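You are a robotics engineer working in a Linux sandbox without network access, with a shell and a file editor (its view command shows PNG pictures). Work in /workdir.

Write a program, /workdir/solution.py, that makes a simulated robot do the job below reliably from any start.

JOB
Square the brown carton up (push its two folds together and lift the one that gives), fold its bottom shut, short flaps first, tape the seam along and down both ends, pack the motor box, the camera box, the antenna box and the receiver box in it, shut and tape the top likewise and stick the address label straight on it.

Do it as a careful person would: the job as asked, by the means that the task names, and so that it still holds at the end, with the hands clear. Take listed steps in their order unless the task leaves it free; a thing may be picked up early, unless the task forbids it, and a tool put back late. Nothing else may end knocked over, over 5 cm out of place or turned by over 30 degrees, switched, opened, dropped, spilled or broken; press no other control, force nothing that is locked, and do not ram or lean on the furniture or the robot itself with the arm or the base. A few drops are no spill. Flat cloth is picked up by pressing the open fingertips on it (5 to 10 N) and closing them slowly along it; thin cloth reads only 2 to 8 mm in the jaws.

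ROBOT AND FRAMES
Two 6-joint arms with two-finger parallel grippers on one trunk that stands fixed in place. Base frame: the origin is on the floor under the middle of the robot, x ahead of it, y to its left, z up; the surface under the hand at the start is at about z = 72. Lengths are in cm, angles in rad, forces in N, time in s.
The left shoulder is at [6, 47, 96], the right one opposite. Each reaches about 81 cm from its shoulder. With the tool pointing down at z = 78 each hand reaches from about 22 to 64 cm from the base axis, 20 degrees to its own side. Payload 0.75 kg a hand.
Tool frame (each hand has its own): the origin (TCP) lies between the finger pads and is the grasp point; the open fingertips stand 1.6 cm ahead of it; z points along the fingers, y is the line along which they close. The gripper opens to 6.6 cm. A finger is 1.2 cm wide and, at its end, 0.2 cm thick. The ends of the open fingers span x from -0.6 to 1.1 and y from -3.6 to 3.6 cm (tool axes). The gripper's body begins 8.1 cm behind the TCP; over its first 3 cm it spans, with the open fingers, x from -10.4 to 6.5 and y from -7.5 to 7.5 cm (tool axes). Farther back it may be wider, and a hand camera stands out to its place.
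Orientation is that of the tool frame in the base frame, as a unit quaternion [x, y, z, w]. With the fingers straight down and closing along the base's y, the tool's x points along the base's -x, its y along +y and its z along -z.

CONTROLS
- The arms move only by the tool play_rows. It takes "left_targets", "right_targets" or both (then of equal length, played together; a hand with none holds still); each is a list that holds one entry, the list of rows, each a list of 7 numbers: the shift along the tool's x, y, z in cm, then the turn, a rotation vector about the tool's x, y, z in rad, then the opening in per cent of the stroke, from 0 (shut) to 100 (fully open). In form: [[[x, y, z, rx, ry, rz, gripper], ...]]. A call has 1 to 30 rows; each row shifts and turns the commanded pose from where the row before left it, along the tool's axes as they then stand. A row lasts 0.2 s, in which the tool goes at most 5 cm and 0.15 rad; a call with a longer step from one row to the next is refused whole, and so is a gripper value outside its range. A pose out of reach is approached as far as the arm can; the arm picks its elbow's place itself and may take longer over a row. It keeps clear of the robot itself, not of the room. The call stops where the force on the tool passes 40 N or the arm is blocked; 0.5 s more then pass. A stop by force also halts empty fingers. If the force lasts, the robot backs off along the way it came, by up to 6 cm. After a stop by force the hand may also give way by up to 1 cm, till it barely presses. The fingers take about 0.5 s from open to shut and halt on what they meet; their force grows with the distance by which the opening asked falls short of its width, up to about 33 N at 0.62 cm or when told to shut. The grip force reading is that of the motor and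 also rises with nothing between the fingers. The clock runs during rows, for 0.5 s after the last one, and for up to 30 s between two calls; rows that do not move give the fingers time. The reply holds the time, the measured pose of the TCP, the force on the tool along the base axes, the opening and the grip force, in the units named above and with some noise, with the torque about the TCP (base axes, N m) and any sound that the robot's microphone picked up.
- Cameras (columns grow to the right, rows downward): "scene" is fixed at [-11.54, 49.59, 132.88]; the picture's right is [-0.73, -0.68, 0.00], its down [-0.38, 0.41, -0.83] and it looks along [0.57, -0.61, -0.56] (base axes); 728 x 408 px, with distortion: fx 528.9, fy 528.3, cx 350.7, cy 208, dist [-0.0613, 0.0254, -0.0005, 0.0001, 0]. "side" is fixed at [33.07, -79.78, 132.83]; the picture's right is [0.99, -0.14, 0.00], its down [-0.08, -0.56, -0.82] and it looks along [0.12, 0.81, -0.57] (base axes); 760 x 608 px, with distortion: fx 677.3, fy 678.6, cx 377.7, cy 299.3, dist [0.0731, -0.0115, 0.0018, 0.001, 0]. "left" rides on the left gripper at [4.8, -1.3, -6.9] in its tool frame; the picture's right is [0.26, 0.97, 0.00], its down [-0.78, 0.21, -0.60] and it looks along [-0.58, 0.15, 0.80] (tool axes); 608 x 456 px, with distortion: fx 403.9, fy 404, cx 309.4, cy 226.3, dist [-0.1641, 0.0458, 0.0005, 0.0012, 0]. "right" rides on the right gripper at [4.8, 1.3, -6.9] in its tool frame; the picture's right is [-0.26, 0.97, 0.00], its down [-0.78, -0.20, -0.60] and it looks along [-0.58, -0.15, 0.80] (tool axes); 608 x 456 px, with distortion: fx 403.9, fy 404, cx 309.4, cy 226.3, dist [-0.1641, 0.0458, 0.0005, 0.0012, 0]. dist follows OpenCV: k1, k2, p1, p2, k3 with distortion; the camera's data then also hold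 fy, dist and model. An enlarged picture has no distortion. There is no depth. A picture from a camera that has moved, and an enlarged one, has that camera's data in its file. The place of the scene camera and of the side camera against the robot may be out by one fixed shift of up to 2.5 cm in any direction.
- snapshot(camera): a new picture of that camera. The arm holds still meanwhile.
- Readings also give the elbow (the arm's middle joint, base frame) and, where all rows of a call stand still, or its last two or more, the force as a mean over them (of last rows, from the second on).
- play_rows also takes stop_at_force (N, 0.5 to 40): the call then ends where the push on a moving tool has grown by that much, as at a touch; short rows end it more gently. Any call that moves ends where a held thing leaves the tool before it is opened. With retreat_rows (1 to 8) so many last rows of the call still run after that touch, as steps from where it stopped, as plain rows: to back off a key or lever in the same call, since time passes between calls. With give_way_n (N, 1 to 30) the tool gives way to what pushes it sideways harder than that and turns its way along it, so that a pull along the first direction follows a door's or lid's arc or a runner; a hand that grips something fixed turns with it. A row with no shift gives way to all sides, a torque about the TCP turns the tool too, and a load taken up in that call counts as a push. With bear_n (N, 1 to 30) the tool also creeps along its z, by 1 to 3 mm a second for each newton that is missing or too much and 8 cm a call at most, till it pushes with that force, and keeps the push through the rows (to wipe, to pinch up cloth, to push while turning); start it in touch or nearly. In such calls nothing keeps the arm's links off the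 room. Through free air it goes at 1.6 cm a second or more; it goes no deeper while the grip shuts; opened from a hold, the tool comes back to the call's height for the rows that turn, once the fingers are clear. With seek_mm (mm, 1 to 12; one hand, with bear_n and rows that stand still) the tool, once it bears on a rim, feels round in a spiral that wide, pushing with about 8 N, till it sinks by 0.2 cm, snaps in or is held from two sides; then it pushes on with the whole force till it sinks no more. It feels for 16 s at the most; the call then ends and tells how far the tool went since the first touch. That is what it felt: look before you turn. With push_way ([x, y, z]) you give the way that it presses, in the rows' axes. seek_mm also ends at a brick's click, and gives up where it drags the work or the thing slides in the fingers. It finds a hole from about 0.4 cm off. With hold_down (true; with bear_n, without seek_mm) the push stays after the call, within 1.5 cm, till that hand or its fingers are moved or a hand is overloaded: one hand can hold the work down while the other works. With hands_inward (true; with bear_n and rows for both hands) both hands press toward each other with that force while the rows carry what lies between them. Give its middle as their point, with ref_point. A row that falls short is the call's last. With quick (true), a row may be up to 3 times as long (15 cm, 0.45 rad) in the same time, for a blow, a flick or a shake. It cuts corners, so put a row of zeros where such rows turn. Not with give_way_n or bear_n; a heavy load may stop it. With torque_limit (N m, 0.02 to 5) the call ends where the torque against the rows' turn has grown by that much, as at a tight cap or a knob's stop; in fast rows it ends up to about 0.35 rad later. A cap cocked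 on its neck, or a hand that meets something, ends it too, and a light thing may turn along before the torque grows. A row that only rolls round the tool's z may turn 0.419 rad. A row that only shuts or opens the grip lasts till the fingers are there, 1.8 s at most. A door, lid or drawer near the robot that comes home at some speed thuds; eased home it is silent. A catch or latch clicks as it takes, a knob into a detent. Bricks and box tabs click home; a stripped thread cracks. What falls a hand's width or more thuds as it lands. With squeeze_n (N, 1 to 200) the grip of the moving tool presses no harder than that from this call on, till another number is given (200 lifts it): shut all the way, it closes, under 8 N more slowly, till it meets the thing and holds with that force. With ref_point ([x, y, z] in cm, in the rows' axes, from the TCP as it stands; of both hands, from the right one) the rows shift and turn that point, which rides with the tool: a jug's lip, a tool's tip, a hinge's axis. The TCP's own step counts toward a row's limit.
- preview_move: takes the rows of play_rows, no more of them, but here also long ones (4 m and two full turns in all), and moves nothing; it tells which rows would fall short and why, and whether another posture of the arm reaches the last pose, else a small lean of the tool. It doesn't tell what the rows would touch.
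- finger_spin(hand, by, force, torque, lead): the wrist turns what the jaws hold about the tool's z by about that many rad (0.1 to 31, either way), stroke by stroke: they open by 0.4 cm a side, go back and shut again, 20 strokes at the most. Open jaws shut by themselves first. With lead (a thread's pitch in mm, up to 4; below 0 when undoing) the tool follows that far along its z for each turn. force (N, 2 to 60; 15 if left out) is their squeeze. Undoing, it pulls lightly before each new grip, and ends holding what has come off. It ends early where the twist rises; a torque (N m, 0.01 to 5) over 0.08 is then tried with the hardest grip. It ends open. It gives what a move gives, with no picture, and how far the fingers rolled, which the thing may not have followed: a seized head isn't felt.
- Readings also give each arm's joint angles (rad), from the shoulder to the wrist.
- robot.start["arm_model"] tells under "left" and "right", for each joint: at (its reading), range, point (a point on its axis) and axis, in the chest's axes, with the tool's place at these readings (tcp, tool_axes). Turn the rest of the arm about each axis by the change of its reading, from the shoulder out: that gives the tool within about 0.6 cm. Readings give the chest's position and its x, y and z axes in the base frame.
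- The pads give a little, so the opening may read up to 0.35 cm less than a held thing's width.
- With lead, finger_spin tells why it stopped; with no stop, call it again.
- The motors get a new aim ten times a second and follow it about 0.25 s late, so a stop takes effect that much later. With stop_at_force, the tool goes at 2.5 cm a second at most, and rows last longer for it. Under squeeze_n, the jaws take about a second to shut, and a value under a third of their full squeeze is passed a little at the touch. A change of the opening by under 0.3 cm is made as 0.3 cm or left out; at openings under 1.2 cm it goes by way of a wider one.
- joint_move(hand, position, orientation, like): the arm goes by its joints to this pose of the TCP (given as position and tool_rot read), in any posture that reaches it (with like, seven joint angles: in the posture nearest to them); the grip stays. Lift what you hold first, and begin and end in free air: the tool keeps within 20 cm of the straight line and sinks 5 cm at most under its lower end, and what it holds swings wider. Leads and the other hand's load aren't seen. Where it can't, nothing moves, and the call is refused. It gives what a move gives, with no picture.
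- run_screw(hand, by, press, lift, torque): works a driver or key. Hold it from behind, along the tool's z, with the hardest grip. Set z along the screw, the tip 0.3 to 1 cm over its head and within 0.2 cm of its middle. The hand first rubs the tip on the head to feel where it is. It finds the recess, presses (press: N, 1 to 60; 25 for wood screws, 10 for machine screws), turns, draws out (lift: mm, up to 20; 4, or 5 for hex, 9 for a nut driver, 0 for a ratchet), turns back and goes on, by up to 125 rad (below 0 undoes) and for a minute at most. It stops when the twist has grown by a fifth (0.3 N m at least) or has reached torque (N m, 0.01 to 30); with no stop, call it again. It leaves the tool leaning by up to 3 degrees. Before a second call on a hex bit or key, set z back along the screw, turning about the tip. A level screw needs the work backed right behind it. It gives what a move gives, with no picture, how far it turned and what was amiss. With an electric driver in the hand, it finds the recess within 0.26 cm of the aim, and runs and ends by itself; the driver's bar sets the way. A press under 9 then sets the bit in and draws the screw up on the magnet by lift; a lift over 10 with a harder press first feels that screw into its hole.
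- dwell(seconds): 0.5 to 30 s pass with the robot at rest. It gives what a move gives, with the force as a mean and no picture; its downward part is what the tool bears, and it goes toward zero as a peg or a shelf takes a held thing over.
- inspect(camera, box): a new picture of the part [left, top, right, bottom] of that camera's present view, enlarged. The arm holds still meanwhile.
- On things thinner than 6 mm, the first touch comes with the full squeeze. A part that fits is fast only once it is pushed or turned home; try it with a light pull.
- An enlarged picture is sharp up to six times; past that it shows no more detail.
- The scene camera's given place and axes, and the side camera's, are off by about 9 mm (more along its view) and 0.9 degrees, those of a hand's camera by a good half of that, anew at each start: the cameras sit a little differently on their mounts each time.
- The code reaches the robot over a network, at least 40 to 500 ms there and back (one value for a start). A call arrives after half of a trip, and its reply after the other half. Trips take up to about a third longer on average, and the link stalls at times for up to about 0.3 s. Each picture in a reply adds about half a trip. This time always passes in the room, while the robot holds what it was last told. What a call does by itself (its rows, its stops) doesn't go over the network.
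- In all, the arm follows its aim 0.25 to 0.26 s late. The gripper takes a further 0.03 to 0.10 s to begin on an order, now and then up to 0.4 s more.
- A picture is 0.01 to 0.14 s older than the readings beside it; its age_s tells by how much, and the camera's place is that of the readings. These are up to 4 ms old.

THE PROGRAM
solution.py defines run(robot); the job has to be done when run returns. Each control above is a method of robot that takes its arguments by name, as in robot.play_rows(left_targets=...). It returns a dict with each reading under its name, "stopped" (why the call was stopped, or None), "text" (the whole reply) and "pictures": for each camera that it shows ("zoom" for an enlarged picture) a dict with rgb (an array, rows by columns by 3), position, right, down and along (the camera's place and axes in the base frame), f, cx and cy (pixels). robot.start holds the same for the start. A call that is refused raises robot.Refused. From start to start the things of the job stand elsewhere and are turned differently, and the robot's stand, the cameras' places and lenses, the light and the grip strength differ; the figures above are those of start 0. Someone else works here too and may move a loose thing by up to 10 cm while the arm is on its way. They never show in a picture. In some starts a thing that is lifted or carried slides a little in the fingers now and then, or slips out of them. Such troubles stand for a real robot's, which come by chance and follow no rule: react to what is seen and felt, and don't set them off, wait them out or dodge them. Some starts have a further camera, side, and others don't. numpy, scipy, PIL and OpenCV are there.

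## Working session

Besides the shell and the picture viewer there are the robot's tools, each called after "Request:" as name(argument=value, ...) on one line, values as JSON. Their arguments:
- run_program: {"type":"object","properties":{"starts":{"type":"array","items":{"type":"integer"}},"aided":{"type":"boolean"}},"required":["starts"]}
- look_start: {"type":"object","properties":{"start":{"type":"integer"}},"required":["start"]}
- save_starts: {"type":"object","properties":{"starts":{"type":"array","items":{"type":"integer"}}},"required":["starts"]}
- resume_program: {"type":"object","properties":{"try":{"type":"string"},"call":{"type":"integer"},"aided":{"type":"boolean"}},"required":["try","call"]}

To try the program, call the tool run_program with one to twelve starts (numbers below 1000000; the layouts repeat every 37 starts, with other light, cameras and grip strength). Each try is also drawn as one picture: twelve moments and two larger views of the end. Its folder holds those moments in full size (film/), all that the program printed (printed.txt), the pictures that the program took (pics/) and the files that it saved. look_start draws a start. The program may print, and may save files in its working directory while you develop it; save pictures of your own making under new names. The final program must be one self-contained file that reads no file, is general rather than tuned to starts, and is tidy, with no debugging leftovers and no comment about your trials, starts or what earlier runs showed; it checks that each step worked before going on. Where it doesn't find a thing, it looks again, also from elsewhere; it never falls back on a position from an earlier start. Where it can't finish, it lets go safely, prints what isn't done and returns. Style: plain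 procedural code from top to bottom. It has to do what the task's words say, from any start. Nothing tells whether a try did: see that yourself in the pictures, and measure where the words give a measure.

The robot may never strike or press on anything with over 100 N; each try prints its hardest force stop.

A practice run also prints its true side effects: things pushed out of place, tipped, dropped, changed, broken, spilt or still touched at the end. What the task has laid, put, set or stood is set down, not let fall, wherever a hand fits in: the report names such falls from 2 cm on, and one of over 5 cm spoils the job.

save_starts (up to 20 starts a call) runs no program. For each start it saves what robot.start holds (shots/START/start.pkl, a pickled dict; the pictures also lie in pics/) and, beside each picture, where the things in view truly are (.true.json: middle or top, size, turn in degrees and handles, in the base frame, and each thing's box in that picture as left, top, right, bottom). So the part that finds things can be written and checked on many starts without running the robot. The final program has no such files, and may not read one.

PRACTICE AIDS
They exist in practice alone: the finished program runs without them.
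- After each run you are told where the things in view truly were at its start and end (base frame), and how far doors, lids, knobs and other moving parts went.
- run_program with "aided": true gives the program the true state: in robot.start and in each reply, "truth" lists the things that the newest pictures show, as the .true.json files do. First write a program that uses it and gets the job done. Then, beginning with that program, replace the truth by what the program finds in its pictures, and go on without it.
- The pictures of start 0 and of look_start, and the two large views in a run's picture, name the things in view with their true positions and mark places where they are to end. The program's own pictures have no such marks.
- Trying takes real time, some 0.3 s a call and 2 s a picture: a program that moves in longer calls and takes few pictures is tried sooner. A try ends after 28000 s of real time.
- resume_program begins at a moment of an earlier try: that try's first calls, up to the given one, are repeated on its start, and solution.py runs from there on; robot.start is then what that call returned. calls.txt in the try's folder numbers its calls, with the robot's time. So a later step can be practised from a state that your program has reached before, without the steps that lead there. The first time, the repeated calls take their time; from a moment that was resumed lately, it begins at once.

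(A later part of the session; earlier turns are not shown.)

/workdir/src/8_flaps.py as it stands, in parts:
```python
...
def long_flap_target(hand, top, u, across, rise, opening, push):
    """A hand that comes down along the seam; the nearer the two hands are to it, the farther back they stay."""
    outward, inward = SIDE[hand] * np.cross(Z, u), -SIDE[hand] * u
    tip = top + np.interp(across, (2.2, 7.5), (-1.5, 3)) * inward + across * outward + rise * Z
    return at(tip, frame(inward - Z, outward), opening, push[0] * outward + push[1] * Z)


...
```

```bash
cd /workdir && cat src/3_things.py src/4_find.py src/7_turn.py
```

```text
# ---------------------------------------------------------------- the things

BOXES = {"motor box": ("blue box", (5.2, 5.2, 4.0)), "camera box": ("yellow box", (5.6, 4.4, 3.6)),
         "antenna box": ("green box", (9.2, 3.8, 2.8)), "receiver box": ("red box", (6.6, 4.4, 2.4))}
LENGTH, BREADTH, HEIGHT, CARD, TOP = 22.74, 15.66, 10.1, 0.36, 5.3
SHORT_FLAP, LONG_FLAP = 6.84, 7.6
FLAPS = ("near", "right", "far", "left")
UNFOLDED = dict.fromkeys((*FLAPS, "under"), 0)
LABEL_HEIGHT, GUN_HEIGHT = 79.5, 74.9
CIRCLE = np.array([heading(angle) for angle in range(0, 360, 20)])


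def placed(x, y, z, yaw, parts):
    """Blocks given as (middle, size) in a thing's own axes, put in the base frame."""
    axes = turn(Z, yaw)
    return [block(vec(x, y, z) + axes @ middle, axes, size) for middle, size in parts]


def find_box(name, views, middle, radius):
    """Look for a box within a radius of a point on the surface that it stands on."""
    colour, size = BOXES[name]

    def parts(x, y, yaw):
        return placed(x, y, middle[2], yaw, [(Z * size[2] / 2, size)])

    guess = spot(views, middle[2] + size[2] - 0.5, [(colour, 0, 0, *size[:2], 1), (colour, 0, 0, size[0] + 5, size[1] + 5, -1)],
                 middle, radius, range(0, 180, 10))
    guesses = [guess + (0, 0, more) for more in (0, 45, 90, 135)]
    found, quality = fit(views, lambda *x: [(colour, [corners(part) for part in parts(*x)])], guesses, (0.6, 0.6, 10), 0.3)
    if quality < 0.2 or not in_view(views, parts(*found)):
        return False
    WORLD[name], JOB[name] = parts(*found), (vec(*found[:2], middle[2]), found[2])
    return True


def flat_carton(x, y, yaw):
    return placed(x, y, TABLE, yaw, [((0, 0, 0.45), (36.3, HEIGHT, 0.9)), ((-3.7, 0, 0.2), (28.9, HEIGHT + 2 * SHORT_FLAP, 0.4)),
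                                     ((-7.4, 0, 0.2), (21.5, HEIGHT + 2 * LONG_FLAP, 0.4)),
                                     ((7.4, 0, 1.1), (21.5, HEIGHT + 2 * LONG_FLAP, 0.4))])


def find_flat_carton(views, middle, radius):
    guess = spot(views, TABLE + 0.7, [("brown", 0, 0, 36, 25, 1), ("brown", 0, 0, 42, 31, -0.5)], middle, radius, range(-160, -19, 5))
    found, quality = fit(views, lambda *x: [("brown", [corners(part) for part in flat_carton(*x)])], guess, (1, 1, 3))
    if quality < 0.75 or not in_view(views, flat_carton(*found)):
        return False
    WORLD["carton"], JOB["flat carton"] = flat_carton(*found), (vec(*found[:2], TABLE), found[2])
    return True


def carton_frame(carton):
    """The middle of the carton and its axes: along the seam, across it, and toward the flaps that are worked on."""
    u, place = heading(carton["yaw"]), vec(carton["x"], carton["y"], TABLE)
    if carton["lying"]:
        return place + BREADTH / 2 * (cos(carton["shear"]) * u + sin(carton["shear"]) * Z), np.column_stack([u, Z, np.cross(u, Z)])
    return place + Z * (HEIGHT / 2 + (0.2 if carton["under"] else LONG_FLAP)), turn(Z, carton["yaw"])


def carton_faces(carton):
    """The walls and flaps as quadrangles; a flap's angle is 0 in line with its wall and 90 when shut."""
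    slant = heading(carton["shear"]) * BREADTH / 2
    folds = [X * LENGTH / 2 * a + slant * b for a, b in ((-1, -1), (1, -1), (1, 1), (-1, 1), (-1, -1))]
    faces = []
    for a, b, depth, flap in zip(folds, folds[1:], (LONG_FLAP, SHORT_FLAP) * 2, FLAPS):
        along = unit(b - a)
        inward = vec(-along[1], along[0], 0)
        faces.append([a - Z * HEIGHT / 2, b - Z * HEIGHT / 2, b + Z * HEIGHT / 2, a + Z * HEIGHT / 2])
        for way, angle in ((Z, carton[flap]), (-Z, carton["under"])):
            hinge = way * (HEIGHT / 2 + 0.4 * max(sin(angle), 0))
            rim = hinge + depth * (way * cos(angle) + inward * sin(angle))
            faces.append([a + 0.5 * along + hinge, b - 0.5 * along + hinge, b - 0.5 * along + rim, a + 0.5 * along + rim])
    middle, axes = carton_frame(carton)
    return middle + np.array(faces) @ axes.T


def set_carton(**changes):
    """Note what is known of the carton, and keep the arms clear of it."""
    carton = JOB["carton"] = {**JOB.get("carton", {}), **changes}
    axes = turn(Z, carton["yaw"])
    local = carton_faces(carton).reshape(-1, 3) @ axes
    WORLD["carton"] = [block(axes @ (local.min(0) + local.max(0)) / 2, axes, np.ptp(local, axis=0))]


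def find_carton(free, views, radius):
    """Fit the squared carton's place, and the angles named in `free`, to the pictures."""
    names = [name for name in ("x", "y", "yaw", *free) if name not in FLAPS]
    carton, steps = dict(JOB["carton"]), (1.5, 1.5, 5, 12)[:len(names)]

    def model(*values, **changes):
        faces = carton_faces({**carton, **dict(zip(names, values)), **changes})
        return [("carton", [*faces, faces[::3].reshape(-1, 3)])]

    guess = vec(*[carton[name] for name in names])
    around = [guess + np.pad((*heading(way)[:2] * radius * 0.6, yaw), (0, len(names) - 3)) for way in (0, 90, 180, 270) for yaw in (-30, 30)]
    for guesses in (guess, around):
        found, quality = fit(views, model, guesses, steps)
        flaps = [flap for flap in FLAPS if flap in free]
        for flap in flaps * 2:
            expected = JOB["carton"][flap]
            carton[flap] = max(expected + np.arange(-180, 181, 6), key=lambda angle: -1e9 if not -95 < angle < 100 else
                               agreement(views, model(*found, **{flap: angle}))[0] - 2 * abs(angle - expected))
            found, quality = fit(views, model, found, np.divide(steps, 2)) if flap == flaps[-1] else (found, quality)
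        if quality > 0.77:
            set_carton(**{**carton, **dict(zip(names, found))})
            return in_view(views, WORLD["carton"])
    return False


def find_label(views, middle, radius, least=0.45):
    """Look for the label on its feeder; its yaw points toward the feeder."""
    def parts(x, y, yaw):
        return placed(x, y, LABEL_HEIGHT, yaw, [((0, 0, 0), (9, 6, 0.05)), ((4.15, 0, -3.75), (10.9, 11.7, 7.5))])

    patches = [("white", 1.5, 0, 6, 6, 1.5), ("dark", 7.2, 0, 5, 11.5, 1), ("dark", 2, 4.5, 6, 2.6, 0.5), ("dark", 2, -4.5, 6, 2.6, 0.5)]
    guess = spot(views, LABEL_HEIGHT, patches, middle, radius, range(-50, 51, 5))
    found, quality = fit(views, lambda *x: [(colour, [corners(part)]) for colour, part in zip(("white", "dark"), parts(*x))],
                         guess, (0.6, 0.6, 4))
    if quality < least or not in_view(views, parts(*found)[:1]):
        return False
    WORLD["label"], WORLD["feeder"] = parts(*found)[:1], placed(*found[:2], LABEL_HEIGHT, found[2], [((3.8, 0, -3.75), (12, 11.8, 7.5))])
    JOB["label"] = vec(*found[:2], LABEL_HEIGHT), found[2]
    return True


def gun_layers(origin, axes):
    """The tape gun's coloured parts, seen from the side of its red hub; its x runs from the handle to the roller."""
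    def drum(radius, low, high):
        return origin + np.vstack([vec(3.85, 1, z) + radius * CIRCLE for z in (low, high)]) @ axes.T

    handle = corners(block(origin + axes @ vec(-8.55, -1.6, 0), axes, (12.6, 2.1, 3.4)))
    return [("red", [drum(3.55, 2.4, 2.5), handle]), ("orange", [drum(5.4, -2.4, 2.4)])]


def gun_parts(origin, axes):
    parts = [((-8.5, -1.6, 0), (12.8, 2.2, 3.6)), ((3.85, 1, 0), (10.7, 6, 5.8)), ((3.85, 1, 0), (6, 10.7, 5.8)), ((11.4, -3.2, 0), (8.6, 6.1, 5.8))]
    return [block(origin + axes @ middle, axes, size) for middle, size in parts]


def find_gun(views, middle, radius):
    patches = [("red", 3.85, 1, 5, 5, 1), ("red", -8.5, -1.6, 12, 2, 1), ("orange", 3.85, 1, 11, 11, 1.5), ("red", -8.5, -1.6, 14, 7, -1)]
    guess = spot(views, TABLE + 5, patches, middle, radius, range(-60, 61, 5))
    (x, y, yaw), quality = fit(views, lambda x, y, yaw: gun_layers(vec(x, y, GUN_HEIGHT), turn(Z, yaw)), guess, (0.6, 0.6, 3), 0.2)
    parts = gun_parts(vec(x, y, GUN_HEIGHT), turn(Z, yaw))
    if quality < (0.4 if radius > 5 else 0.1) or not in_view(views, parts[:2]):
        return False
    WORLD["gun"], JOB["gun"] = parts, (vec(x, y, GUN_HEIGHT), yaw)
    return True


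def find_leaflet(points):
    """The tall leaflet at the back, as a block behind the leaning plane that holds the most landmarks."""
    points = np.array([point for point in points if point[0] > 55 and abs(point[1] + 15) < 45 and gap(point[None]) > 1.8]).reshape(-1, 3)
    planes = []
    for yaw in range(-40, 41, 2):
        depths = points @ turn(Z, yaw) @ turn(Y, 20) @ X
        planes += [(np.sum(np.abs(depths - depth) < 0.6), yaw, depth) for depth in depths[::10]]
    count, yaw, depth = max(planes, default=(0, 0, 0))
    if count < 40:
        return block((80, -15, TABLE), np.eye(3), (36, 70, 56))
    axes = turn(Z, yaw) @ turn(Y, 20)
    local = points @ axes
    left = np.percentile(local[np.abs(local[:, 0] - depth) < 0.6, 1], 95) + 3
    foot = (TABLE - depth * axes[2, 0]) / axes[2, 2]
    return block(axes @ vec(depth + 10, left - 23, foot + 13), axes, (20, 46, 32))


# ---------------------------------------------------------------- looking

SIGHT = {hand: frame(vec(-0.43, -0.12 * SIDE[hand], 0.9), Y) for hand in HANDS}
SURVEY = {
    "left": [(0.78, 0.15, 1.3, 0.42, 1.1, 1.03), (0.77, 0.53, 0.82, 0.11, 1.68, 0.44), (0.65, 0.6, 1.08, 0.06, 1.23, -0.9),
             (0.86, 0.19, 1.18, -0.58, 1.79, -1.64), (0.99, 0.34, 1.65, -1.13, 1.08, -0.97), (0.91, 0.19, 1.77, -0.53, 0.74, -0.89),
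             (-0.03, 0.02, 1.83, 0.98, 1.67, 0.28), (-0.45, 0.14, 2.23, 1.61, 1.62, 0.32)],
    "right": [(0.82, 0.2, 1.48, -0.1, 1.56, 1.27), (0.21, 0.03, 1.75, 0.89, 1.37, 1.0), (-0.14, 0.06, 1.6, 1.15, 1.26, 1.27),
              (-0.36, 0.51, 1.62, 1.42, 1.83, 0.97), (-0.44, 0.07, 1.52, 0.26, 2.0, -0.37), (0.16, 0.02, 2.07, 0.86, 1.04, -0.89),
              (0.74, 0.12, 1.47, -0.1, 1.21, -0.61), (0.64, 0.59, 0.84, 0.22, 1.54, -0.29)]}


def viewpoint(hand, point, far, around, used, line):
    """The nearest free posture from which a hand's camera sees a point, not close to the places used before.

    Where a line is given, the camera looks along it from its own end if it can.
    """
    options = []
    for slope, azimuth, roll in itertools.product((48, 60, 72), range(0, 360, 30), range(0, 360, 30)):
        eye = point + far * (cos(slope) * heading(azimuth) + sin(slope) * Z)
        tool = frame(point - eye, heading(roll + 15)) @ SIGHT[hand].T
        q = inverse(hand, eye - tool @ LENS[hand], tool)
        if q is not None and ease(hand, q) > 0.2 and abs(q[3]) < 2 and all(norm(eye - other) > far / 2 for other in used):
            askew = 0.01 * abs(slope - 60) if line is None else 0.05 * slope + 0.04 * abs(wrap(azimuth - bearing(SIDE[hand] * line)))
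            options.append((effort(q, ARM[hand]["q"]) + askew, eye, q))
    other_arm = cKDTree(np.vstack(body(OTHER[hand], around, OPEN)))
    for _, eye, q in sorted(options, key=lambda option: option[0]):
        sight = np.linspace(point, eye, 12)
        if (room(hand, q, OPEN) > 3 and other_arm.query(np.vstack(body(hand, q, OPEN) + [sight[4:]]))[0].min() > 5.5
                and gap(sight[2:], ("carton", "gun")) > 1):
            return q, eye
    return None, None


def locate(name, find, hands, point, far, line=None):
    """Look at a point with some hands' cameras till `find` makes out the thing, each time from elsewhere and farther off."""
    used, views = [], []
    for more in (0, 6, 14, 20):
        postures = {hand: ARM[hand]["q"] if hand in hands or busy(hand) else REST for hand in HANDS}
        ready = []
        for hand in hands:
            q, eye = viewpoint(hand, point, far + more, postures[OTHER[hand]], used, line)
            if q is not None:
                postures[hand], ready, used = q, ready + [hand], used + [eye]
        travel({hand: (q, OPEN) for hand, q in postures.items() if not busy(hand)})
        views = [view for view in views if view["hand"] not in ready] + [picture(hand) for hand in ready]
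        if views and find(views, 12 + more):
            return views
    raise Trouble(f"the {name} is not to be seen")


def look_round():
    """Calibrate the arms from pictures all round the table and find the things in them."""
    WORLD["unseen"] = [block((50, 0, TABLE), np.eye(3), (80, 200, 22)), block((80, 0, TABLE), np.eye(3), (36, 200, 56))]
    views = []
    for order in (1, -1):
        for postures in list(zip(*SURVEY.values()))[::order]:
            travel({hand: (np.array(q) - (0, 0.1 * (order < 0), 0, 0, 0, 0), OPEN) for hand, q in zip(HANDS, postures)})
            views += [picture(hand) for hand in HANDS]
        points = calibrate(views)
        if points is not None:
            break
    else:
        raise Trouble("the pictures do not show enough to calibrate the arms")
    searches = {"label": (find_label, "left", vec(55, 16, LABEL_HEIGHT), 22), "gun": (find_gun, "right", vec(50, -55, TABLE), 22),
                "flat carton": (find_flat_carton, "right", vec(44, -22, TABLE), 22)}
    searches.update({name: (partial(find_box, name), "left", vec(43, 12, TABLE), 32) for name in BOXES})
    for name, (find, hand, middle, radius) in searches.items():
        if not find(views, middle, radius):
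            locate(name, lambda views, _: find(views, middle, radius), [hand], middle, 42)
    del WORLD["unseen"]
    WORLD["leaflet"] = [find_leaflet(points)]


# ---------------------------------------------------------------- turning the carton

def choose_bench():
    """The place of the table where the standing carton and both hands have the most room."""
    u, options = -Y, []
    swept = np.vstack([(15.5 * CIRCLE + Z * z) @ frame(u, Z).T + 17 * Z for z in (-11.6, -6, 0, 6, 11.6)] + [14 * CIRCLE + Z * z for z in (1, 7)])
    for foot in (vec(x, y, TABLE) for x in np.arange(37, 42) for y in range(-17, -7)):
        rooms = [clearance(hand, [clamp_pose(hand, foot + rise * Z, u, roll, 0, back) for back in (0, 2.5)], OPEN, ("carton",))
                 for hand in HANDS for rise, roll in ((12.6, 90), (9.1, 75), (9, 255))]
        options.append((min(gap(foot + swept, ("table", "carton")), *rooms, 2.2) - 0.1 * abs(foot[0] - 39.5) - 0.05 * abs(foot[1] + 10), foot))
    JOB["bench"] = max(options, key=lambda option: option[0])[1]


def clamp(point, yaw, roll, tilt, back=0.0, force=0.0):
    u = heading(yaw)
    return {hand: at(*clamp_pose(hand, point, u, roll, tilt, back), push=-SIDE[hand] * force * u) for hand in HANDS}


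def roll_carton(start, end, height, openings, force):
    """Clamp the carton between the hands, roll it over at a height and set it down; start and end are (point, yaw, roll, tilt)."""
    def part_way(k, z):
        point, *angles = (a + (b - a) * k for a, b in zip(start, end))
        return vec(*point[:2], z), *angles

    reach({hand: at(tip + 5 * Z, tool, openings[hand]) for hand, (tip, tool, _, _) in clamp(*start, 3).items()})
    move(clamp(*start, 2))
    settle(*HANDS)
    move(clamp(*start, 0.2), *[clamp(*start, 0.2, force)] * 3, speed=0.6)
    lifted = [clamp(*part_way(k, height), 0.2, force) for k in np.linspace(0, 1, int(abs(end[2] - start[2]) / 10) + 2)]
    move(*lifted, clamp(*part_way(1, end[0][2] + 1.2), 0.2, force), speed=1.5, swing=0.09)
    move(*[clamp(*end, 0.2, force)] * 2, *[clamp(*end, 0.2)] * 2, clamp(*end, 1.5), speed=0.6)
    move(clamp(*end, 3), clamp(end[0] + 5 * Z, *end[1:], 3.5))


def stand_up():
    """Stand the carton on the bench with its bottom flaps up."""
    middle, _ = carton_frame(JOB["carton"])
    bench = JOB["bench"]
    roll_carton((middle + 0.8 * Z, JOB["carton"]["yaw"], 0, 10), (bench + vec(0.8, 0, 12.6), -90, 90, 0), 89, dict(left=0, right=OPEN), 5)
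    set_carton(x=bench[0], y=bench[1], yaw=-90, lying=False, shear=90)


def corner_hold(hand, point, yaw, skew, tilt, back, force, lead):
    """A hand astride one of two opposite upright edges; `yaw` is the seam's way to the left and `skew`, 1 or -1, picks the diagonal."""
    s, corner, bisector = SIDE[hand], turn(Z, yaw) @ vec(LENGTH, skew * BREADTH, 0) / 2, yaw + 45 * skew
    facing = (bisector + 95) / 2
    inward = s * heading(facing)
    tip = point - s * (corner - 2 * heading(2 * bisector - facing)) - (0.4 + back) * inward
    return at(tip, frame(inward * cos(tilt) - Z * sin(tilt), np.cross(Z, inward)), 4, s * force * turn(Z, -lead) @ unit(corner))


def twist_carton(by, force):
    """Slide the standing carton to the bench while turning it by as much of an angle as one hold allows."""
    middle, yaw, bench = carton_frame(JOB["carton"])[0], JOB["carton"]["yaw"], JOB["bench"]
    holds = []
    for skew in (1, -1):
        diagonal = 102 + wrap(yaw + 34.6 * skew - 102, 180)
        if 44 < diagonal < 160:
            holds.append((np.clip(by, 48 - diagonal, 158 - diagonal), diagonal - 34.6 * skew, skew))
    step, start, skew = min(holds, key=lambda hold: abs(by - hold[0]))
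    shares = np.linspace(0, 1, 12)

    def hold(hand, tilts, k, back=0.0, force=0.0, rise=0.0):
        point = middle + (3 + rise) * Z + k * (bench - middle) * (1, 1, 0)
        return corner_hold(hand, point, start + k * step, skew, np.interp(k, (0, 1), tilts), back, force, np.clip(k * step, -12, 12))

    def merit(hand, tilts):
        poses = [hold(hand, tilts, *place)[:2] for place in [(0, 4, 0, 5), (0, 3), *zip(shares), (1, 3), (1, 4, 0, 5)]]
        if clearance(hand, poses, 4, ("carton",)) < 0.5:
            return -9
        return min(0.25, *[ease(hand, inverse(hand, *target)) for target in poses]) - 0.001 * abs(tilts[0] - tilts[1]) - 0.001 * tilts[0]

    tilts = {hand: max(itertools.product((30, 40, 50, 60), repeat=2), key=partial(merit, hand)) for hand in HANDS}

    def stage(*place):
        return {hand: hold(hand, tilts[hand], *place) for hand in HANDS}

    reach(stage(0, 4, 0, 5))
    move(stage(0, 2.5))
    settle(*HANDS, within=0.3)
    move(stage(0), *[stage(0, 0, force)] * 2, speed=0.7)
    move(*[stage(k, 0, force) for k in shares], speed=1.4)
    move(stage(1)); twlog('eased', start + step)
    move(stage(1, 3), speed=1.4)
    move(stage(1, 4, 0, 5))
    set_carton(x=bench[0], y=bench[1], yaw=yaw + step)


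def centre_carton(*free):
    """Look at the standing carton, and bring it to the bench with u to the right if it is not there; returns its middle and u."""
    for _ in range(7):
        middle, u = locate_carton(*free)
        off = wrap(-90 - JOB["carton"]["yaw"] - 30) + 30
        bench, force = JOB["bench"], 9 if JOB["carton"]["under"] else 5
        if abs(off) < 7 and norm((middle - bench)[:2]) < 1.8:
            return middle, u
        twist_carton(off, force)
    raise Trouble("the carton does not turn into place")


def swap_ends():
    """Name the carton's ends the other way round, so that centring it turns it half round."""
    carton = JOB["carton"]
    set_carton(yaw=carton["yaw"] - 180, **{flap: carton[other] for flap, other in zip(FLAPS, FLAPS[2:] + FLAPS[:2])})


def turn_over():
    """Turn the carton from its taped bottom up to its open top up."""
    middle, _ = centre_carton()
    bench = JOB["bench"]
    roll_carton((middle - 3.5 * Z, JOB["carton"]["yaw"], 75, 0), (bench + 9 * Z, -90, 255, 0), 92, dict(left=OPEN, right=OPEN), 7)
    set_carton(x=bench[0], y=bench[1], yaw=-90, **{**UNFOLDED, "under": 90})
```

```bash
cd /workdir && cat src/5_boxes.py; cat dev/harness.py dev/r dev/mk dev/lg; sed -n 1,60p bak/src_0800/8_flaps.py | sed -n 34,60p; sed -n 60,120p bak/src_0800/8_flaps.py
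```

```text
# ---------------------------------------------------------------- the boxes

PARKING = {"antenna box": (3.5, 4.8), "receiver box": (3.5, -4.8), "motor box": (13.5, 4.8), "camera box": (13.5, -4.8)}


def locate_box(name, hands):
    middle = JOB[name][0]
    hand = min(hands, key=lambda hand: norm(middle - shoulder(hand)) + 5 * SIDE[hand])
    return locate(name, lambda views, radius: find_box(name, views, middle, radius), [hand], middle + 2 * Z, 30)


def box_pose(place, tip, tool):
    """A pose given in the axes of a box that stands at a place (middle of its foot, yaw), put in the base frame."""
    middle, yaw = place
    return middle + turn(Z, yaw) @ tip, turn(Z, yaw) @ tool


def best_grasp(name, place):
    """The roomiest way to take a box from the table: (merit, hand, tip, tool, opening), in the axes of the box."""
    size = vec(*BOXES[name][1])
    options = []
    for across, skew, roll, tilt, slide, spare in itertools.product(
            (X, -X, Y, -Y), (0, -18, 18), (0, -13, 13), (0, -20, 20, -35, 35, -48, 48), (0, -1, 1), (2.4, 1.3)):
        closing, along = turn(Z, skew) @ across, np.cross(across, Z)
        wide = abs(across @ size) / cos(skew) / cos(roll) + 2 * abs(sin(skew))
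        if wide < 5.8:
            tool = turn(along, roll) @ frame(np.cross(closing, Z) * sin(tilt) - Z * cos(tilt), closing)
            opening = min(wide + spare, OPEN)
            tip = (Z * max(size[2] - 2.2, 0.95, 0.8 + opening / 2 * abs(sin(roll)))
                   + along * (slide * (abs(along @ size) / 2 - 1.4) + along @ tool[:, 2]))
            awkward = 0.01 * abs(tilt) + 0.25 * abs(slide) + 0.02 * abs(skew) + 0.04 * abs(roll)
            options.append((0.5 * (opening - wide) - awkward, tip, tool, opening))
    best = (-9.0, None, None, None, None)
    for (merit, tip, tool, opening), hand in itertools.product(sorted(options, key=lambda option: -option[0]), HANDS):
        if merit + 1.5 > best[0]:
            clear = clearance(hand, [above(*box_pose(place, tip, tool), rise) for rise in (0, 3, 6)], opening, (name, "carton"))
            if clear > 0.15:
                merit += min(clear, 1.5) - 0.1 * (box_pose(place, tip, tool)[1][:, 0] @ vec(1, 0, 1) > 0)
                best = max(best, (merit, hand, tip, tool, opening), key=lambda option: option[0])
    return best


def best_push(name):
    """The push that brings a box to the best place for a grasp: (merit there, hand, tool, from, to)."""
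    (middle, yaw), size = JOB[name], vec(*BOXES[name][1])
    points = middle + skin(size * (-0.5, -0.5, 0), size * (0.5, 0.5, 1)) @ turn(Z, yaw).T
    best = (-9.0, None, None, None, None)
    for way in map(heading, range(0, 360, 30)):
        if middle[0] + 6 * way[0] < min(middle[0], 38) or min(gap(points + k * way, (name, "table", "carton")) for k in (2, 4, 6)) < 0.8:
            continue
        rim = (size[:2] / 2 / (np.abs(way @ turn(Z, yaw))[:2] + 1e-6)).min()
        pushes = []
        for hand, tilt, azimuth, roll in itertools.product(HANDS, (10, 25, 38, 48), (-50, -25, 0, 25, 50), (0, 90, -90)):
            lean = bearing(middle - shoulder(hand)) + azimuth
            tool = frame(heading(lean) * sin(tilt) - Z * cos(tilt), heading(lean + 90 + roll))
            start = middle + Z - (rim + 1.5 + max(0, -way @ tool[:, 2]) * 1.5 * size[2]) * way
            poses = [above(start, tool, rise) for rise in (0, 3, 6)] + [(start + 4 * way, tool), (start + 7.5 * way, tool)]
            clear = clearance(hand, poses, 0, (name, "carton"))
            if clear > 0.8 and clearance(hand, poses[:2], 0, ("carton",)) > 0.3:
                pushes.append((min(clear, 2) - 0.02 * tilt, hand, tool, start, start + 7.5 * way))
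        if pushes:
            merit = best_grasp(name, (middle + 5 * way, yaw))[0] - 0.5 * (gap(points + 5 * way, set(WORLD) - {"carton"}) < 0.5)
            best = max(best, (merit, *max(pushes, key=lambda push: push[0])[1:]), key=lambda option: option[0])
    return best


def push_box(hand, tool, start, end):
    reach({hand: at(*above(start, tool, 6), 0)})
    go(hand, *above(start, tool, 1.5))
    settle(hand)
    move({hand: at(start)}, {hand: at(end)}, speed=1.2)
    move({hand: at(end + unit(start - end))}, {hand: at(*above(end + unit(start - end), tool, 6))})


def take_box(name, views, hand, tip, tool, opening):
    """Take a box by a grasp given in its axes and lift it clear."""
    size, (middle, yaw) = vec(*BOXES[name][1]), JOB[name]
    reach({hand: at(*above(*box_pose(JOB[name], tip, tool), 6), opening)})
    if not find_box(name, views + [picture(hand)], middle, 3) or norm(JOB[name][0] - middle) > 1.2:
        raise Trouble(f"the {name} is no longer where it was")
    JOB[name] = JOB[name][0], yaw + wrap(JOB[name][1] - yaw, 90 if size[0] == size[1] else 180)
    grasp = box_pose(JOB[name], tip, tool)
    go(hand, *above(*grasp, 3))
    settle(hand)
    go(hand, *grasp, speed=1.2)
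    grip(hand, 0, 4)
    check_hold(hand, name)
    ARM[hand].update(load=(skin(size * (-0.5, -0.5, 0), size * (0.5, 0.5, 1)) - tip) @ tool, holds=(name, tip, tool, opening))
    WORLD.pop(name, None)
    go(hand, *above(*grasp, 6), speed=1.5)
    check_hold(hand, name)


def check_hold(hand, name):
    if width(hand) < 1.5:
        raise Trouble(f"the {hand} hand does not hold the {name}")


def put_on_deck(hand):
    """Set the box that a hand holds on its place on the robot's deck."""
    name, tip, tool, opening = ARM[hand]["holds"]
    size, options = vec(*BOXES[name][1]), []
    for yaw in range(0, 360, 90):
        place = vec(*PARKING[name], DECK), yaw
        poses = [above(*box_pose(place, tip, tool), rise) for rise in (0, 6)]
        if clearance(hand, poses, opening, ("deck",)) > 0.5:
            askew = 9 * (yaw % 180 > 0 and size[0] > size[1])
            options.append((effort(inverse(hand, *poses[1]), ARM[hand]["q"]) + 3 * max(0, poses[1][1][0, 2]) + askew, yaw))
    if not options:
        raise Trouble(f"there is no room for the {name} on the deck")
    place = vec(*PARKING[name], DECK), min(options)[1]
    tip, tool = box_pose(place, tip, tool)
    reach({hand: at(tip + 6 * Z, tool)})
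    go(hand, tip + 1.5 * Z)
    go(hand, tip - 0.1 * Z, speed=0.7)
    check_hold(hand, name)
    release(hand, opening)
    JOB[name], WORLD[name] = place, placed(*place[0], place[1], [(Z * size[2] / 2, size)])
    go(hand, *above(tip, tool, 6))


def park_box(name):
    """Put a box on the robot's deck, out of the carton's way and in reach of the right hand."""
    for pushes in range(4):
        views = locate_box(name, HANDS)
        if JOB[name][0][2] == DECK:
            return
        merit, hand, tip, tool, opening = best_grasp(name, JOB[name])
        better, *push = best_push(name) if merit < 1.6 and pushes < 3 else (merit,)
        if better < merit + 0.4:
            break
        push_box(*push)
    if hand is None:
        raise Trouble(f"no hand can get at the {name}")
    take_box(name, views, hand, tip, tool, opening)
    put_on_deck(hand)


# ================= development harness
import pickle, time, traceback
np.set_printoptions(precision=2,suppress=True,linewidth=200)
DEV=dict(T={},n=0,views=[],fresh={},t0=time.time())
def _note(r):
    DEV['fresh']={t['name']:t for t in r.get('truth') or []}
    for n,t in DEV['fresh'].items(): DEV['T'][n]=dict(t,at=r.get('time_s',LINK.get('reply',{}).get('time_s',0)))
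class Spy:
    def __init__(s,robot): s.robot=robot; s.start=robot.start; s.Refused=robot.Refused; _note(robot.start)
    def __getattr__(s,name):
        f=getattr(s.robot,name)
        def g(**k):
            DEV['n']+=1; r=f(**k); _note(r)
            for l in r.get('text','').split('\n'):
                if l.startswith('heard'): print('     ',r.get('time_s'),l[:90])
            if r.get('stopped'): print('     ',r['time_s'],'STOP',r['stopped'])
            return r
        return g
_picture=picture
def picture(hand):
    v=_picture(hand)
    d={k:x for k,x in v.items() if k in('hand','lens','read','eye','axes','arms')}
    d.update(jpg=cv2.imencode('.png',v['rgb'])[1],hid=np.packbits(v['hidden']),truth=dict(DEV['T']),fresh=list(DEV['fresh']),t=LINK['reply']['time_s'],n=DEV['n'],
             q={h:read_joints(h) for h in HANDS},w={h:width(h) for h in HANDS},ARM={h:dict(ARM[h]) for h in HANDS},WORLD=dict(WORLD),tag=DEV.get('tag'),job={k:x for k,x in JOB.items()})
    pickle.dump(d,open('view_%04d.pkl'%DEV['n'],'wb'))
    return v
def checkpoint(name):
    pickle.dump(dict(ARM=ARM,WORLD=WORLD,JOB=JOB,reply={k:v for k,v in LINK['reply'].items() if k!='pictures'},n=DEV['n'],T=DEV['T']),open(f'ck_{name}.pkl','wb'))
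    print(f'CHECKPOINT {name} call {DEV["n"]} t={LINK["reply"]["time_s"]} real={time.time()-DEV["t0"]:.0f}')
def restore(robot,path):
    c=pickle.load(open('/workdir/runs/'+path,'rb')); WORLD.clear(); ARM.update(c['ARM']); WORLD.update(c['WORLD']); JOB.update(c['JOB']); DEV.update(n=c['n'],T=c['T'])
    LINK.update(robot=Spy(robot),reply=c['reply'],heard=[]); k=JOB.get('carton',{})
    for h in HANDS: ARM[h].setdefault('holds',None)
    d=max(norm(np.subtract(robot.start[h+'_position'],c['reply'][h+'_position'])) for h in HANDS)
    if d>1: raise SystemExit('REPLAY DIVERGED %.1f'%d)
    if 'short' in k: k.update(left=k['short'],right=k.pop('short'),near=k['long'],far=k.pop('long'))
def show(tag,*hs):
    r=LINK['reply']
    for h in hs or HANDS:
        p=pose(h)[0]; print(f"   {tag} t={r['time_s']} {h[0]} p={p.round(1)} p-aim={p-aim(h)[0]} lag={(lag(h)*1000).round().astype(int)} F={np.round(r[h+'_contact_force'])} w={width(h)}")
def spy(cam='scene'):
    LINK['robot'].snapshot(camera=cam)
def angles():
    T=DEV['T']; ab={'left':'L','right':'R','front':'F','back':'B','bottom':'b','top':'t','wall':'W','flap':''}; now=LINK['reply']['time_s']
    c=T.get('brown carton',{})
    print('   carton',c.get('centre'),c.get('yaw'),c.get('tilt'),' '.join(''.join(ab[w] for w in n.split()[2:])+('=%g' if t['at']>=now-0.5 else '~%g')%t['now'] for n,t in sorted(T.items()) if 'now' in t and n.startswith('brown') and ('top' if JOB['carton']['under'] else 'bottom') in n))
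def now(): return LINK['reply']['time_s']
def _watch(fn,key,truth,period,off=lambda t:0,dyaw=0):
    f=globals()[fn]
    def g(*a):
        t0=time.process_time(); ok=f(*a); k=key or a[0]; t=DEV['T'].get(truth or k)
        if not ok: print('    ',now(),fn,k,'NOT FOUND q=%.2f'%DEV.get('q',9))
        elif t: print('    ',now(),k,'err',(JOB[k][0]-t['centre']-off(t))[:2].round(1),'yaw %.1f'%wrap(JOB[k][1]-t['yaw']-dyaw,90 if k=='motor box' else period),'q=%.2f'%DEV.get('q',9),'cpu %.1f'%(time.process_time()-t0),'' if (truth or k) in DEV['fresh'] else '(old)')
        return ok
    globals()[fn]=g
_fit=fit
def fit(*a,**k):
    r=_fit(*a,**k); DEV['q']=r[1]; return r
_watch('find_box',None,None,180); _watch('find_flat_carton','flat carton','brown carton',360,lambda t:7.6*heading(t['yaw']))
_watch('find_label','label','address label',360,dyaw=90); _watch('find_gun','gun','red tape gun',360)
_fc=find_carton
def find_carton(*a):
    t0=time.process_time(); ok=_fc(*a); c=JOB['carton']; t=DEV['T'].get('brown carton'); m,ax=carton_frame(c); e=''
    if t and 'brown carton' in DEV['fresh']:
        fronts=[m+sg*(BREADTH/2-0.18)*(ax@heading(c['shear'])) for sg in(1,-1)]; e=min((f-t['centre'] for f in fronts),key=norm).round(1); e=f"err {e} yaw {wrap(c['yaw']-t['yaw'],180):.1f}"
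    print('    ',now(),'carton','' if ok else 'NOT FOUND',' '.join('%s %.1f'%(k,c[k]) for k in('x','y','yaw')),*('%s%.0f'%(k[0].upper(),c[k]) for k in a[0]),e,'q=%.2f cpu %.1f'%(DEV['q'],time.process_time()-t0)); return ok
MOCK=__import__('os').getcwd()=='/tmp/mock'
_print=print; _log=open('log.txt','w',buffering=1); DEV.update(depth=0,seen={},skip=None,troubles=[],stop=None,ck=None)
def print(*a,**k):
    _print(*a,file=_log,**k)
    if MOCK or DEV.get('loud'): _print(*a)
_run,_attempt,_connect=run,attempt,connect
class Enough(Exception): pass
def attempt(step,*a):
    if DEV['depth'] or step is let_go: return _attempt(_noting(step),*a) if step is not let_go else _attempt(step,*a)
    n=step.__name__; DEV['seen'][n]=DEV['seen'].get(n,0)+1; tag=n+str(DEV['seen'][n])
    if DEV['skip']:
        if DEV['skip']!=tag and not (n=='park_box' and DEV['skip'].startswith(n)): return
        DEV['skip']=None; restore(LINK['robot'].robot,DEV['ck'])
    elif DEV['stop']==tag: raise Enough()
    else: checkpoint(tag)
    DEV['depth']+=1; DEV['step']=tag
    try: return _attempt(_noting(step),*a)
    finally:
        DEV['depth']-=1
        if 'carton' in JOB and not MOCK: angles()
def _noting(step):
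    def f(*a):
        try: return step(*a)
        except (Trouble,LINK['robot'].Refused) as e:
            tb=traceback.extract_tb(e.__traceback__); DEV['troubles'].append('%s@%d %s: %s'%(DEV['step'],DEV['n'],'>'.join(x.name for x in tb[2:5]),str(e)[:60]))
            print('TROUBLE',now(),'call',DEV['n'],' > '.join('%s:%d'%(x.name,x.lineno) for x in tb[1:]),e)
            if not MOCK: spy(); show('at')
            raise
    f.__name__=step.__name__; return f
def connect(robot):
    if DEV['ck']: restore(robot,DEV['ck'])
    else: _connect(Spy(robot))
def whole(robot,ck=None,stop=None):
    DEV.update(ck=ck,skip=ck and ck.split('/ck_')[1][:-4],stop=stop); _run(robot); checkpoint('end')
def run(robot):
    try: main(robot)
    except Enough: checkpoint(DEV['stop'])
    except Exception:
        e=traceback.format_exc(); print(e); _print(e[-500:])
    _print('END',DEV.get('step'),'t',LINK['reply']['time_s'],'calls',DEV['n'],'real %.0f'%(time.time()-DEV['t0']),*['\n '+t for t in DEV['troubles'][:6]])
if __import__('os').getcwd()=='/tmp/mock':
    def locate(name,find,hands,point,far,line=None):
        postures={hand: ARM[hand]["q"] if hand in hands or busy(hand) else REST for hand in HANDS}
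        for hand in hands:
            q,eye=viewpoint(hand,point,far,postures[OTHER[hand]],[],line)
            if q is None: print('MOCK: no viewpoint',name,hand)
            else: postures[hand]=q
        travel({hand: (q, OPEN) for hand, q in postures.items() if not busy(hand)})
        if name=='carton' and JOB.get('carton',{}).get('shear',0)>80: set_carton(shear=90)
        return []
    def settle(*a,**k): pass
    def learn(hand): pass
    def spy(cam=0): pass
    def angles(): pass
    def check_hold(*a): pass
def true_carton():
    t=DEV['T']['brown carton']; c=JOB['carton']; m,ax=carton_frame(c); yaw=c['yaw']+wrap(t['yaw']-c['yaw'],180); u=heading(yaw); v=np.cross(Z,u)
    return min((np.array(t['centre'])+sg*7.65*v for sg in(1,-1)),key=lambda p:norm(p-m)),u,v
def see(tag):
    spy(); t=DEV['T']['red tape gun']; c=np.array(t['centre']); d=c-t['handles'][0]; tip,tool=pose('right'); old='' if 'red tape gun' in DEV['fresh'] else 'OLD'
    if 'hung' in JOB and ARM['right']['load'] is not None:
        gz=unit(np.cross(d,tool[:,1])); gx=turn(gz,-10.3)@unit(d); gy=np.cross(gz,gx); P=c+14.4*gx-5.05*gy; l=gx@tool; s=''
        if 'carton' in JOB: M,u,v=true_carton(); r=P-M-5.5*Z; s='uvz %s'%vec(r@u,r@v,r[2]).round(1)
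        print('  %s t=%s roller'%(tag,now()),s,'swivel %.1f (%.1f) play %.1f'%(np.degrees(np.arctan2(l[0],l[2])),JOB['hung'][0],np.degrees(np.arcsin(l[1]))),'off model',((P-tip)@tool-ARM['right']['point']).round(1),'F',np.round(LINK['reply']['right_contact_force']),'w',width('right'),'grip',LINK['reply']['right_grasp_force'],old)
    else: print('  ',tag,'gun',t['centre'],t['yaw'],t.get('tilt'),old)
def tapes():
    for n,t in DEV['T'].items():
        if 'tape' in n and n!='red tape gun': print('   TAPE',{k:x for k,x in t.items() if k!='box'})
if __import__('os').getcwd()=='/tmp/mock':
    def find_gun(*a): return True
    def find_box(*a): return True
    def find_label(*a): return True
    def picture(h): return None
    def measure_gun(): note_gun(float(__import__('os').environ.get('SW',-6)),1.8,0.9)
    def check_gun(): pass
    def see(t): pass
    def pose(hand): return aim(hand)
def log():
    if __import__('os').getcwd()=='/tmp/mock': return
    spy(); M,u,v=true_carton(); print('   M',M,'yaw %.0f'%bearing(u),'tilt',DEV['T']['brown carton']['tilt'],*[f"{h[0]} uvz={((pose(h)[0]-M)@np.column_stack([u,v,Z])).round(1)} err={(pose(h)[0]-aim(h)[0]).round(1)}" for h in HANDS])
def gunlog(tag):
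    if __import__('os').getcwd()=='/tmp/mock': return
    spy(); t=DEV['T']['red tape gun']; tip,tool=pose('right'); print('  ',tag,'handle in tool',((np.array(t['handles'][0])-tip)@tool).round(1),'centre',((np.array(t['centre'])-tip)@tool).round(1),'c',t['centre'],'yaw',t['yaw'],'tilt',t.get('tilt'),'w',width('right'),'err',(tip-aim('right')[0]).round(1),'F',np.round(LINK['reply']['right_contact_force']),'' if 'red tape gun' in DEV['fresh'] else 'OLD')
def boxes():
    if __import__('os').getcwd()=='/tmp/mock': return
    M,u,v=true_carton()
    for n in BOXES:
        t=DEV['T'][n]; print('   ',n,((np.array(t['centre'])-M)@np.column_stack([u,v,Z])+(0,0,M[2]-BOXES[n][1][2]/2)).round(1),'yaw %.0f'%wrap(t['yaw']-bearing(u),180),'tilt',t.get('tilt'),'' if n in DEV['fresh'] else 'OLD',end=';')
    print()
def lab(tag):
    if __import__('os').getcwd()=='/tmp/mock': return
    spy(); t=DEV['T']['address label']; M,u,v=true_carton(); ax=np.column_stack([u,v,Z])
    print('   label',tag,((np.array(t['centre'])-M)@ax).round(1),'askew %.0f'%wrap(t['yaw']+90-bearing(u),180),'tilt',t.get('tilt'),t.get('foot_top_z'),'left tip',((pose('left')[0]-M)@ax).round(1),'M',M.round(1),'' if 'address label' in DEV['fresh'] else 'OLD')
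if __import__('os').getcwd()=='/tmp/mock':
    def sees_laid_label(slope): JOB["laid"]=label_place(JOB["pinch"][0]),0; return True
    def agreement(*a): return 1,1
def twlog(tag,plan):
    if __import__('os').getcwd()=='/tmp/mock': return
    spy(); t=DEV['T']['brown carton']; u=heading(t['yaw']); d=lambda f:f('left')[0]-f('right')[0]; m=lambda f:(f('left')[0]+f('right')[0])/2
    print('   tw',tag,'plan %.1f'%plan,'true-plan %.1f'%wrap(t['yaw']-plan,180),'hands-aim %.1f'%wrap(bearing(d(pose))-bearing(d(aim))),'span %.1f'%(norm(d(pose))-norm(d(aim))),'mid err',(m(pose)-m(aim)).round(1),'mid',m(pose).round(1),'true',(t['centre']+7.65*np.cross(u,Z)).round(1))
def flog(tag):
    if MOCK: return
    spy(); M,u,v=true_carton(); print('  ',tag,*[f"{h[0]} err={((pose(h)[0]-aim(h)[0])@np.column_stack([u,v,Z])).round(1)}" for h in HANDS],end=''); angles()
#!/bin/bash
# r [ck [stop]] : build the whole-job dev version
cd /workdir; python3 - "$@" > dev/m0.py <<'P'
import sys,os
a=sys.argv[1:]+['','']
print("def main(robot):\n    DEV['loud']=%r; whole(robot,%r,%r)"%(bool(os.environ.get('LOUD')),a[0] if a[0] not in('','-') else None,a[1] or None))
P
dev/mk dev/m0.py
#!/bin/bash
cd /workdir; (for f in $(ls src/[0-9]*.py | LC_ALL=C sort); do cat $f; done; if [ -n "$1" ]; then cat dev/harness.py "$@"; fi) > solution.py; python3 -c "import ast;ast.parse(open('solution.py').read())"; date +%H:%M:%S
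#!/bin/bash
# lg RUN [from [to]] : compact log
f=$(ls -d /workdir/runs/$1*)/log.txt
awk -v a="${2:-CHECKPOINT}" -v b="${3:-NEVERMATCH}" '$0~a&&!on{on=1} on&&$0~b{exit} on' $f | grep -v "^   at t=" | sed -E 's/^ +//; s/ +/ /g; s/ cpu [0-9.]+//' | cut -c1-${W:-170}
    set_carton(left=95, right=95)


def long_flap_point(top, outward, angle, off=0.0):
    """Where a fingertip bears on a long flap, and the force that folds it there; `top` is a point of the seam."""
    along, normal = flap_axes(outward, angle)
    lever = np.interp(angle, (55, 90), (5.8, 4.8))
    start = min(JOB["carton"]["far" if outward[0] > 0 else "near"], 0)
    moment = np.interp(angle, (start - 5, start / 2 + 10, 90), (0, 22, 33)) * (off <= 0)
    if angle < 0:
        return top + (7.95 + off) * outward + LONG_FLAP * along - 1.8 * Z, -moment / (LONG_FLAP * cos(angle) - 1) * outward
    return top + 7.65 * outward + lever * along + (0.3 + off) * normal, -moment / lever * normal


def far_flap_target(top, u, angle, off=0.0):
    """The right hand's shut fingertips on the far flap; they end nearly upright, so that they grip the card."""
    v, lean = np.cross(Z, u), np.interp(angle, (40, 90), (26, 12))
    tip, push = long_flap_point(top, v, angle, off)
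    return at(tip, frame(-u * sin(lean) - 0.1 * v - Z * cos(lean), -u), 0, push)


def near_flap_target(top, u, angle, opening, aside=0.0, push=NONE):
    """The left hand astride the near flap; `aside` is how far the middle of the hand stands toward the seam."""
    v = np.cross(Z, u)
    return at(long_flap_point(top, -v, angle, -0.3)[0] + aside * v, frame(u - Z, -v), opening, push)



def lift_off(hand, by):
    tip = aim(hand)[0]
    move({hand: at(tip + 0.5 * Z, push=NONE)}, {hand: at(tip + by)}, speed=2)


def fold_long_flaps(top, u):
    """Fold each long flap down while the other hand holds the carton against the push; they spring back about half way."""
    v, near, far = np.cross(Z, u), JOB["carton"]["near"], min(JOB["carton"]["far"], 0) - 5
    left, right = top - 3 * u, top + u
    hold, start = near_flap_target(left, u, near, OPEN), far_flap_target(right, u, far, 2)
    reach({"left": at(*above(*hold[:2], 8), OPEN), "right": at(*above(start[0] + 3 * Z, start[1], 4), 0)})
    move({"left": hold, "right": start}, speed=1.5)
    settle(*HANDS, within=0.3)
    targets = [(k, far_flap_target(right, u, far * k)) for k in np.linspace(1, 0, 11)]
    move(*[{"right": target, "left": near_flap_target(left, u, near * k, OPEN * max(0, 1.25 * k - 0.25), 0, -target[3])} for k, target in targets])
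    targets = [far_flap_target(right, u, angle) for angle in range(0, 91, 5)]
    move(*[{"right": target, "left": at(push=-(target[3] @ v) * v)} for target in targets])
    move({"right": at(push=-14 * Z)}, *[{"left": near_flap_target(left, u, 0, OPEN * k, 3 * k)} for k in (0.3, 0.6, 1)])
    pushes = [(angle, long_flap_point(left, -v, angle)[1]) for angle in range(0, 91, 5)]
    move(*[{"left": near_flap_target(left - u, u, angle, OPEN, 3.1 + 0.2 * sin(angle), push), "right": at(push=-14 * Z - 0.8 * (push @ v) * v)}
           for angle, push in pushes], speed=2)
    move({"left": at(push=-15 * Z)})
    lift_off("right", 8 * Z + 5 * u)
    lift_off("left", 8 * Z)
    set_carton(near=50, far=50)


def fold_flaps():
    """Fold the short flaps and then the long ones, till the pictures show all four folded."""
    for _ in range(5):
        middle, u = centre_carton(*FLAPS)
        near, right, far, left = (JOB["carton"][flap] for flap in FLAPS)
        if min(near, far) > 35:
            return
        if min(left, right) < 60 and max(near, far) < 20:
            fold_short_flaps(middle, u)
        else:
            fold_long_flaps(middle + 5.5 * Z, u)
    raise Trouble("the flaps do not stay folded")


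def hold_flaps(top, u):
    """Press both long flaps down near the left end, with one of the left hand's fingers on each."""
    tool, point = frame(u - Z, -np.cross(Z, u)), top - 8 * u
    reach({"left": at(point + 9 * Z, tool, OPEN)})
    go("left", point + 5 * Z)
    settle("left")
    move({"left": at(point + 3 * Z, push=-3 * Z)}, *[{"left": at(point + 0.2 * Z, opening=5, push=-16 * Z)}] * 2, speed=0.7)
    set_carton(near=90, far=90)
    if not -1.3 < (pose("left")[0] - top)[2] < 1.2:
        raise Trouble("the long flaps do not lie flat")
```

```bash
cd /workdir && cat dev/bench.py && sed -i 's/np.interp(across, (2.2, 7.5), (-1.5, 3))/np.interp(across, (2.2, 7.5), (-2, 1))/' src/8_flaps.py && dev/mk && cd dev && python3 t17.py
```

```text
from ld import *
def world(s):
    T=things(s); WORLD.clear(); JOB.clear(); WORLD["table"] = [block((0, 0, TABLE - 20), np.eye(3), (400, 400, 40))]; WORLD["deck"] = [block((DECK_FRONT - 25, 0, DECK - 10), np.eye(3), (50, 130, 20))]
    for h in HANDS: ARM[h]=dict(load=None,q=REST,opening=OPEN,push=NONE,holds=None,point=NONE)
    t=T['address label']; x,y=t['centre'][:2]; yaw=t['yaw']+90
    WORLD['label']=placed(x,y,LABEL_HEIGHT,yaw,[((0,0,0),(9,6,0.05))]); WORLD['feeder']=placed(x,y,LABEL_HEIGHT,yaw,[((3.8, 0, -3.75), (12, 11.8, 7.5))]); JOB['label']=vec(x,y,LABEL_HEIGHT),yaw
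    if 'red tape gun' in T: t=T['red tape gun']; WORLD['gun']=gun_parts(vec(*t['centre']),turn(Z,t['yaw']))
    return T
if __name__=='__main__':
    B={}
    for s in range(37): world(s); choose_bench(); B.setdefault(tuple(JOB['bench'][:2].astype(int).tolist()),[]).append(s)
    print(B)
07:53:55
fold a -22: ease 0.21 0.49 carton 1.4 fingers 0.1 apart 9.0 deck 3.6 tip [  1.  -12.7   4.9]
fold a   0: ease 0.26 0.59 carton 1.5 fingers 0.1 apart 9.0 deck 5.3 tip [ 1.  -9.9  5.5]
fold a  15: ease 0.25 0.60 carton 1.4 fingers 0.0 apart 8.1 deck 6.6 tip [ 1.  -7.9  5.2]
fold a  30: ease 0.26 0.57 carton 1.8 fingers -0.2 apart 7.4 deck 7.7 tip [ 0.2 -6.1  4.5]
fold a  45: ease 0.26 0.54 carton 2.6 fingers -0.2 apart 7.0 deck 8.8 tip [-0.7 -4.5  3.7]
fold a  60: ease 0.26 0.52 carton 3.7 fingers -0.2 apart 6.0 deck 9.0 tip [-1.4 -3.3  3. ]
fold a  75: ease 0.26 0.51 carton 4.4 fingers -0.1 apart 5.4 deck 8.6 tip [-1.8 -2.5  1.9]
fold a  90: ease 0.24 0.49 carton 4.5 fingers -0.0 apart 5.2 deck 7.8 tip [-2.  -2.2  0.5]
splay a  12: ease 0.32 0.55 carton 2.7 fingers 0.2 apart 6.5 deck 9.0 tip [-1.1 -3.9  5.3]
splay a   0: ease 0.33 0.57 carton 2.1 fingers 0.2 apart 7.7 deck 8.6 tip [-0.2 -5.4  5.5]
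splay a -20: ease 0.29 0.60 carton 1.1 fingers 0.2 apart 8.3 deck 6.3 tip [ 1. -8.  5.]
splay a -40: ease 0.22 0.55 carton 0.8 fingers 0.2 apart 9.0 deck 3.7 tip [  1.  -10.3   3.7]
splay a -60: ease 0.18 0.48 carton 2.2 fingers 0.3 apart 9.0 deck 2.1 tip [  1. -12.   3.]
splay a -75: ease 0.15 0.44 carton 2.6 fingers 0.4 apart 9.0 deck 0.7 tip [  1.  -12.8   1.9]
raise a -50: ease 0.19 0.50 carton 1.3 fingers 0.1 apart 9.0 deck 2.4 tip [  1.  -11.2   2.7]
raise a -30: ease 0.25 0.59 carton 1.3 fingers 0.0 apart 8.4 deck 5.0 tip [ 1.  -9.2  4.4]
raise a   0: ease 0.33 0.57 carton 2.1 fingers -0.1 apart 3.9 deck 8.6 tip [-0.2 -5.4  5.4]
raise a  22: ease 0.30 0.53 carton 3.2 fingers -0.2 apart 2.8 deck 9.0 tip [-1.8 -2.6  4.8]
```

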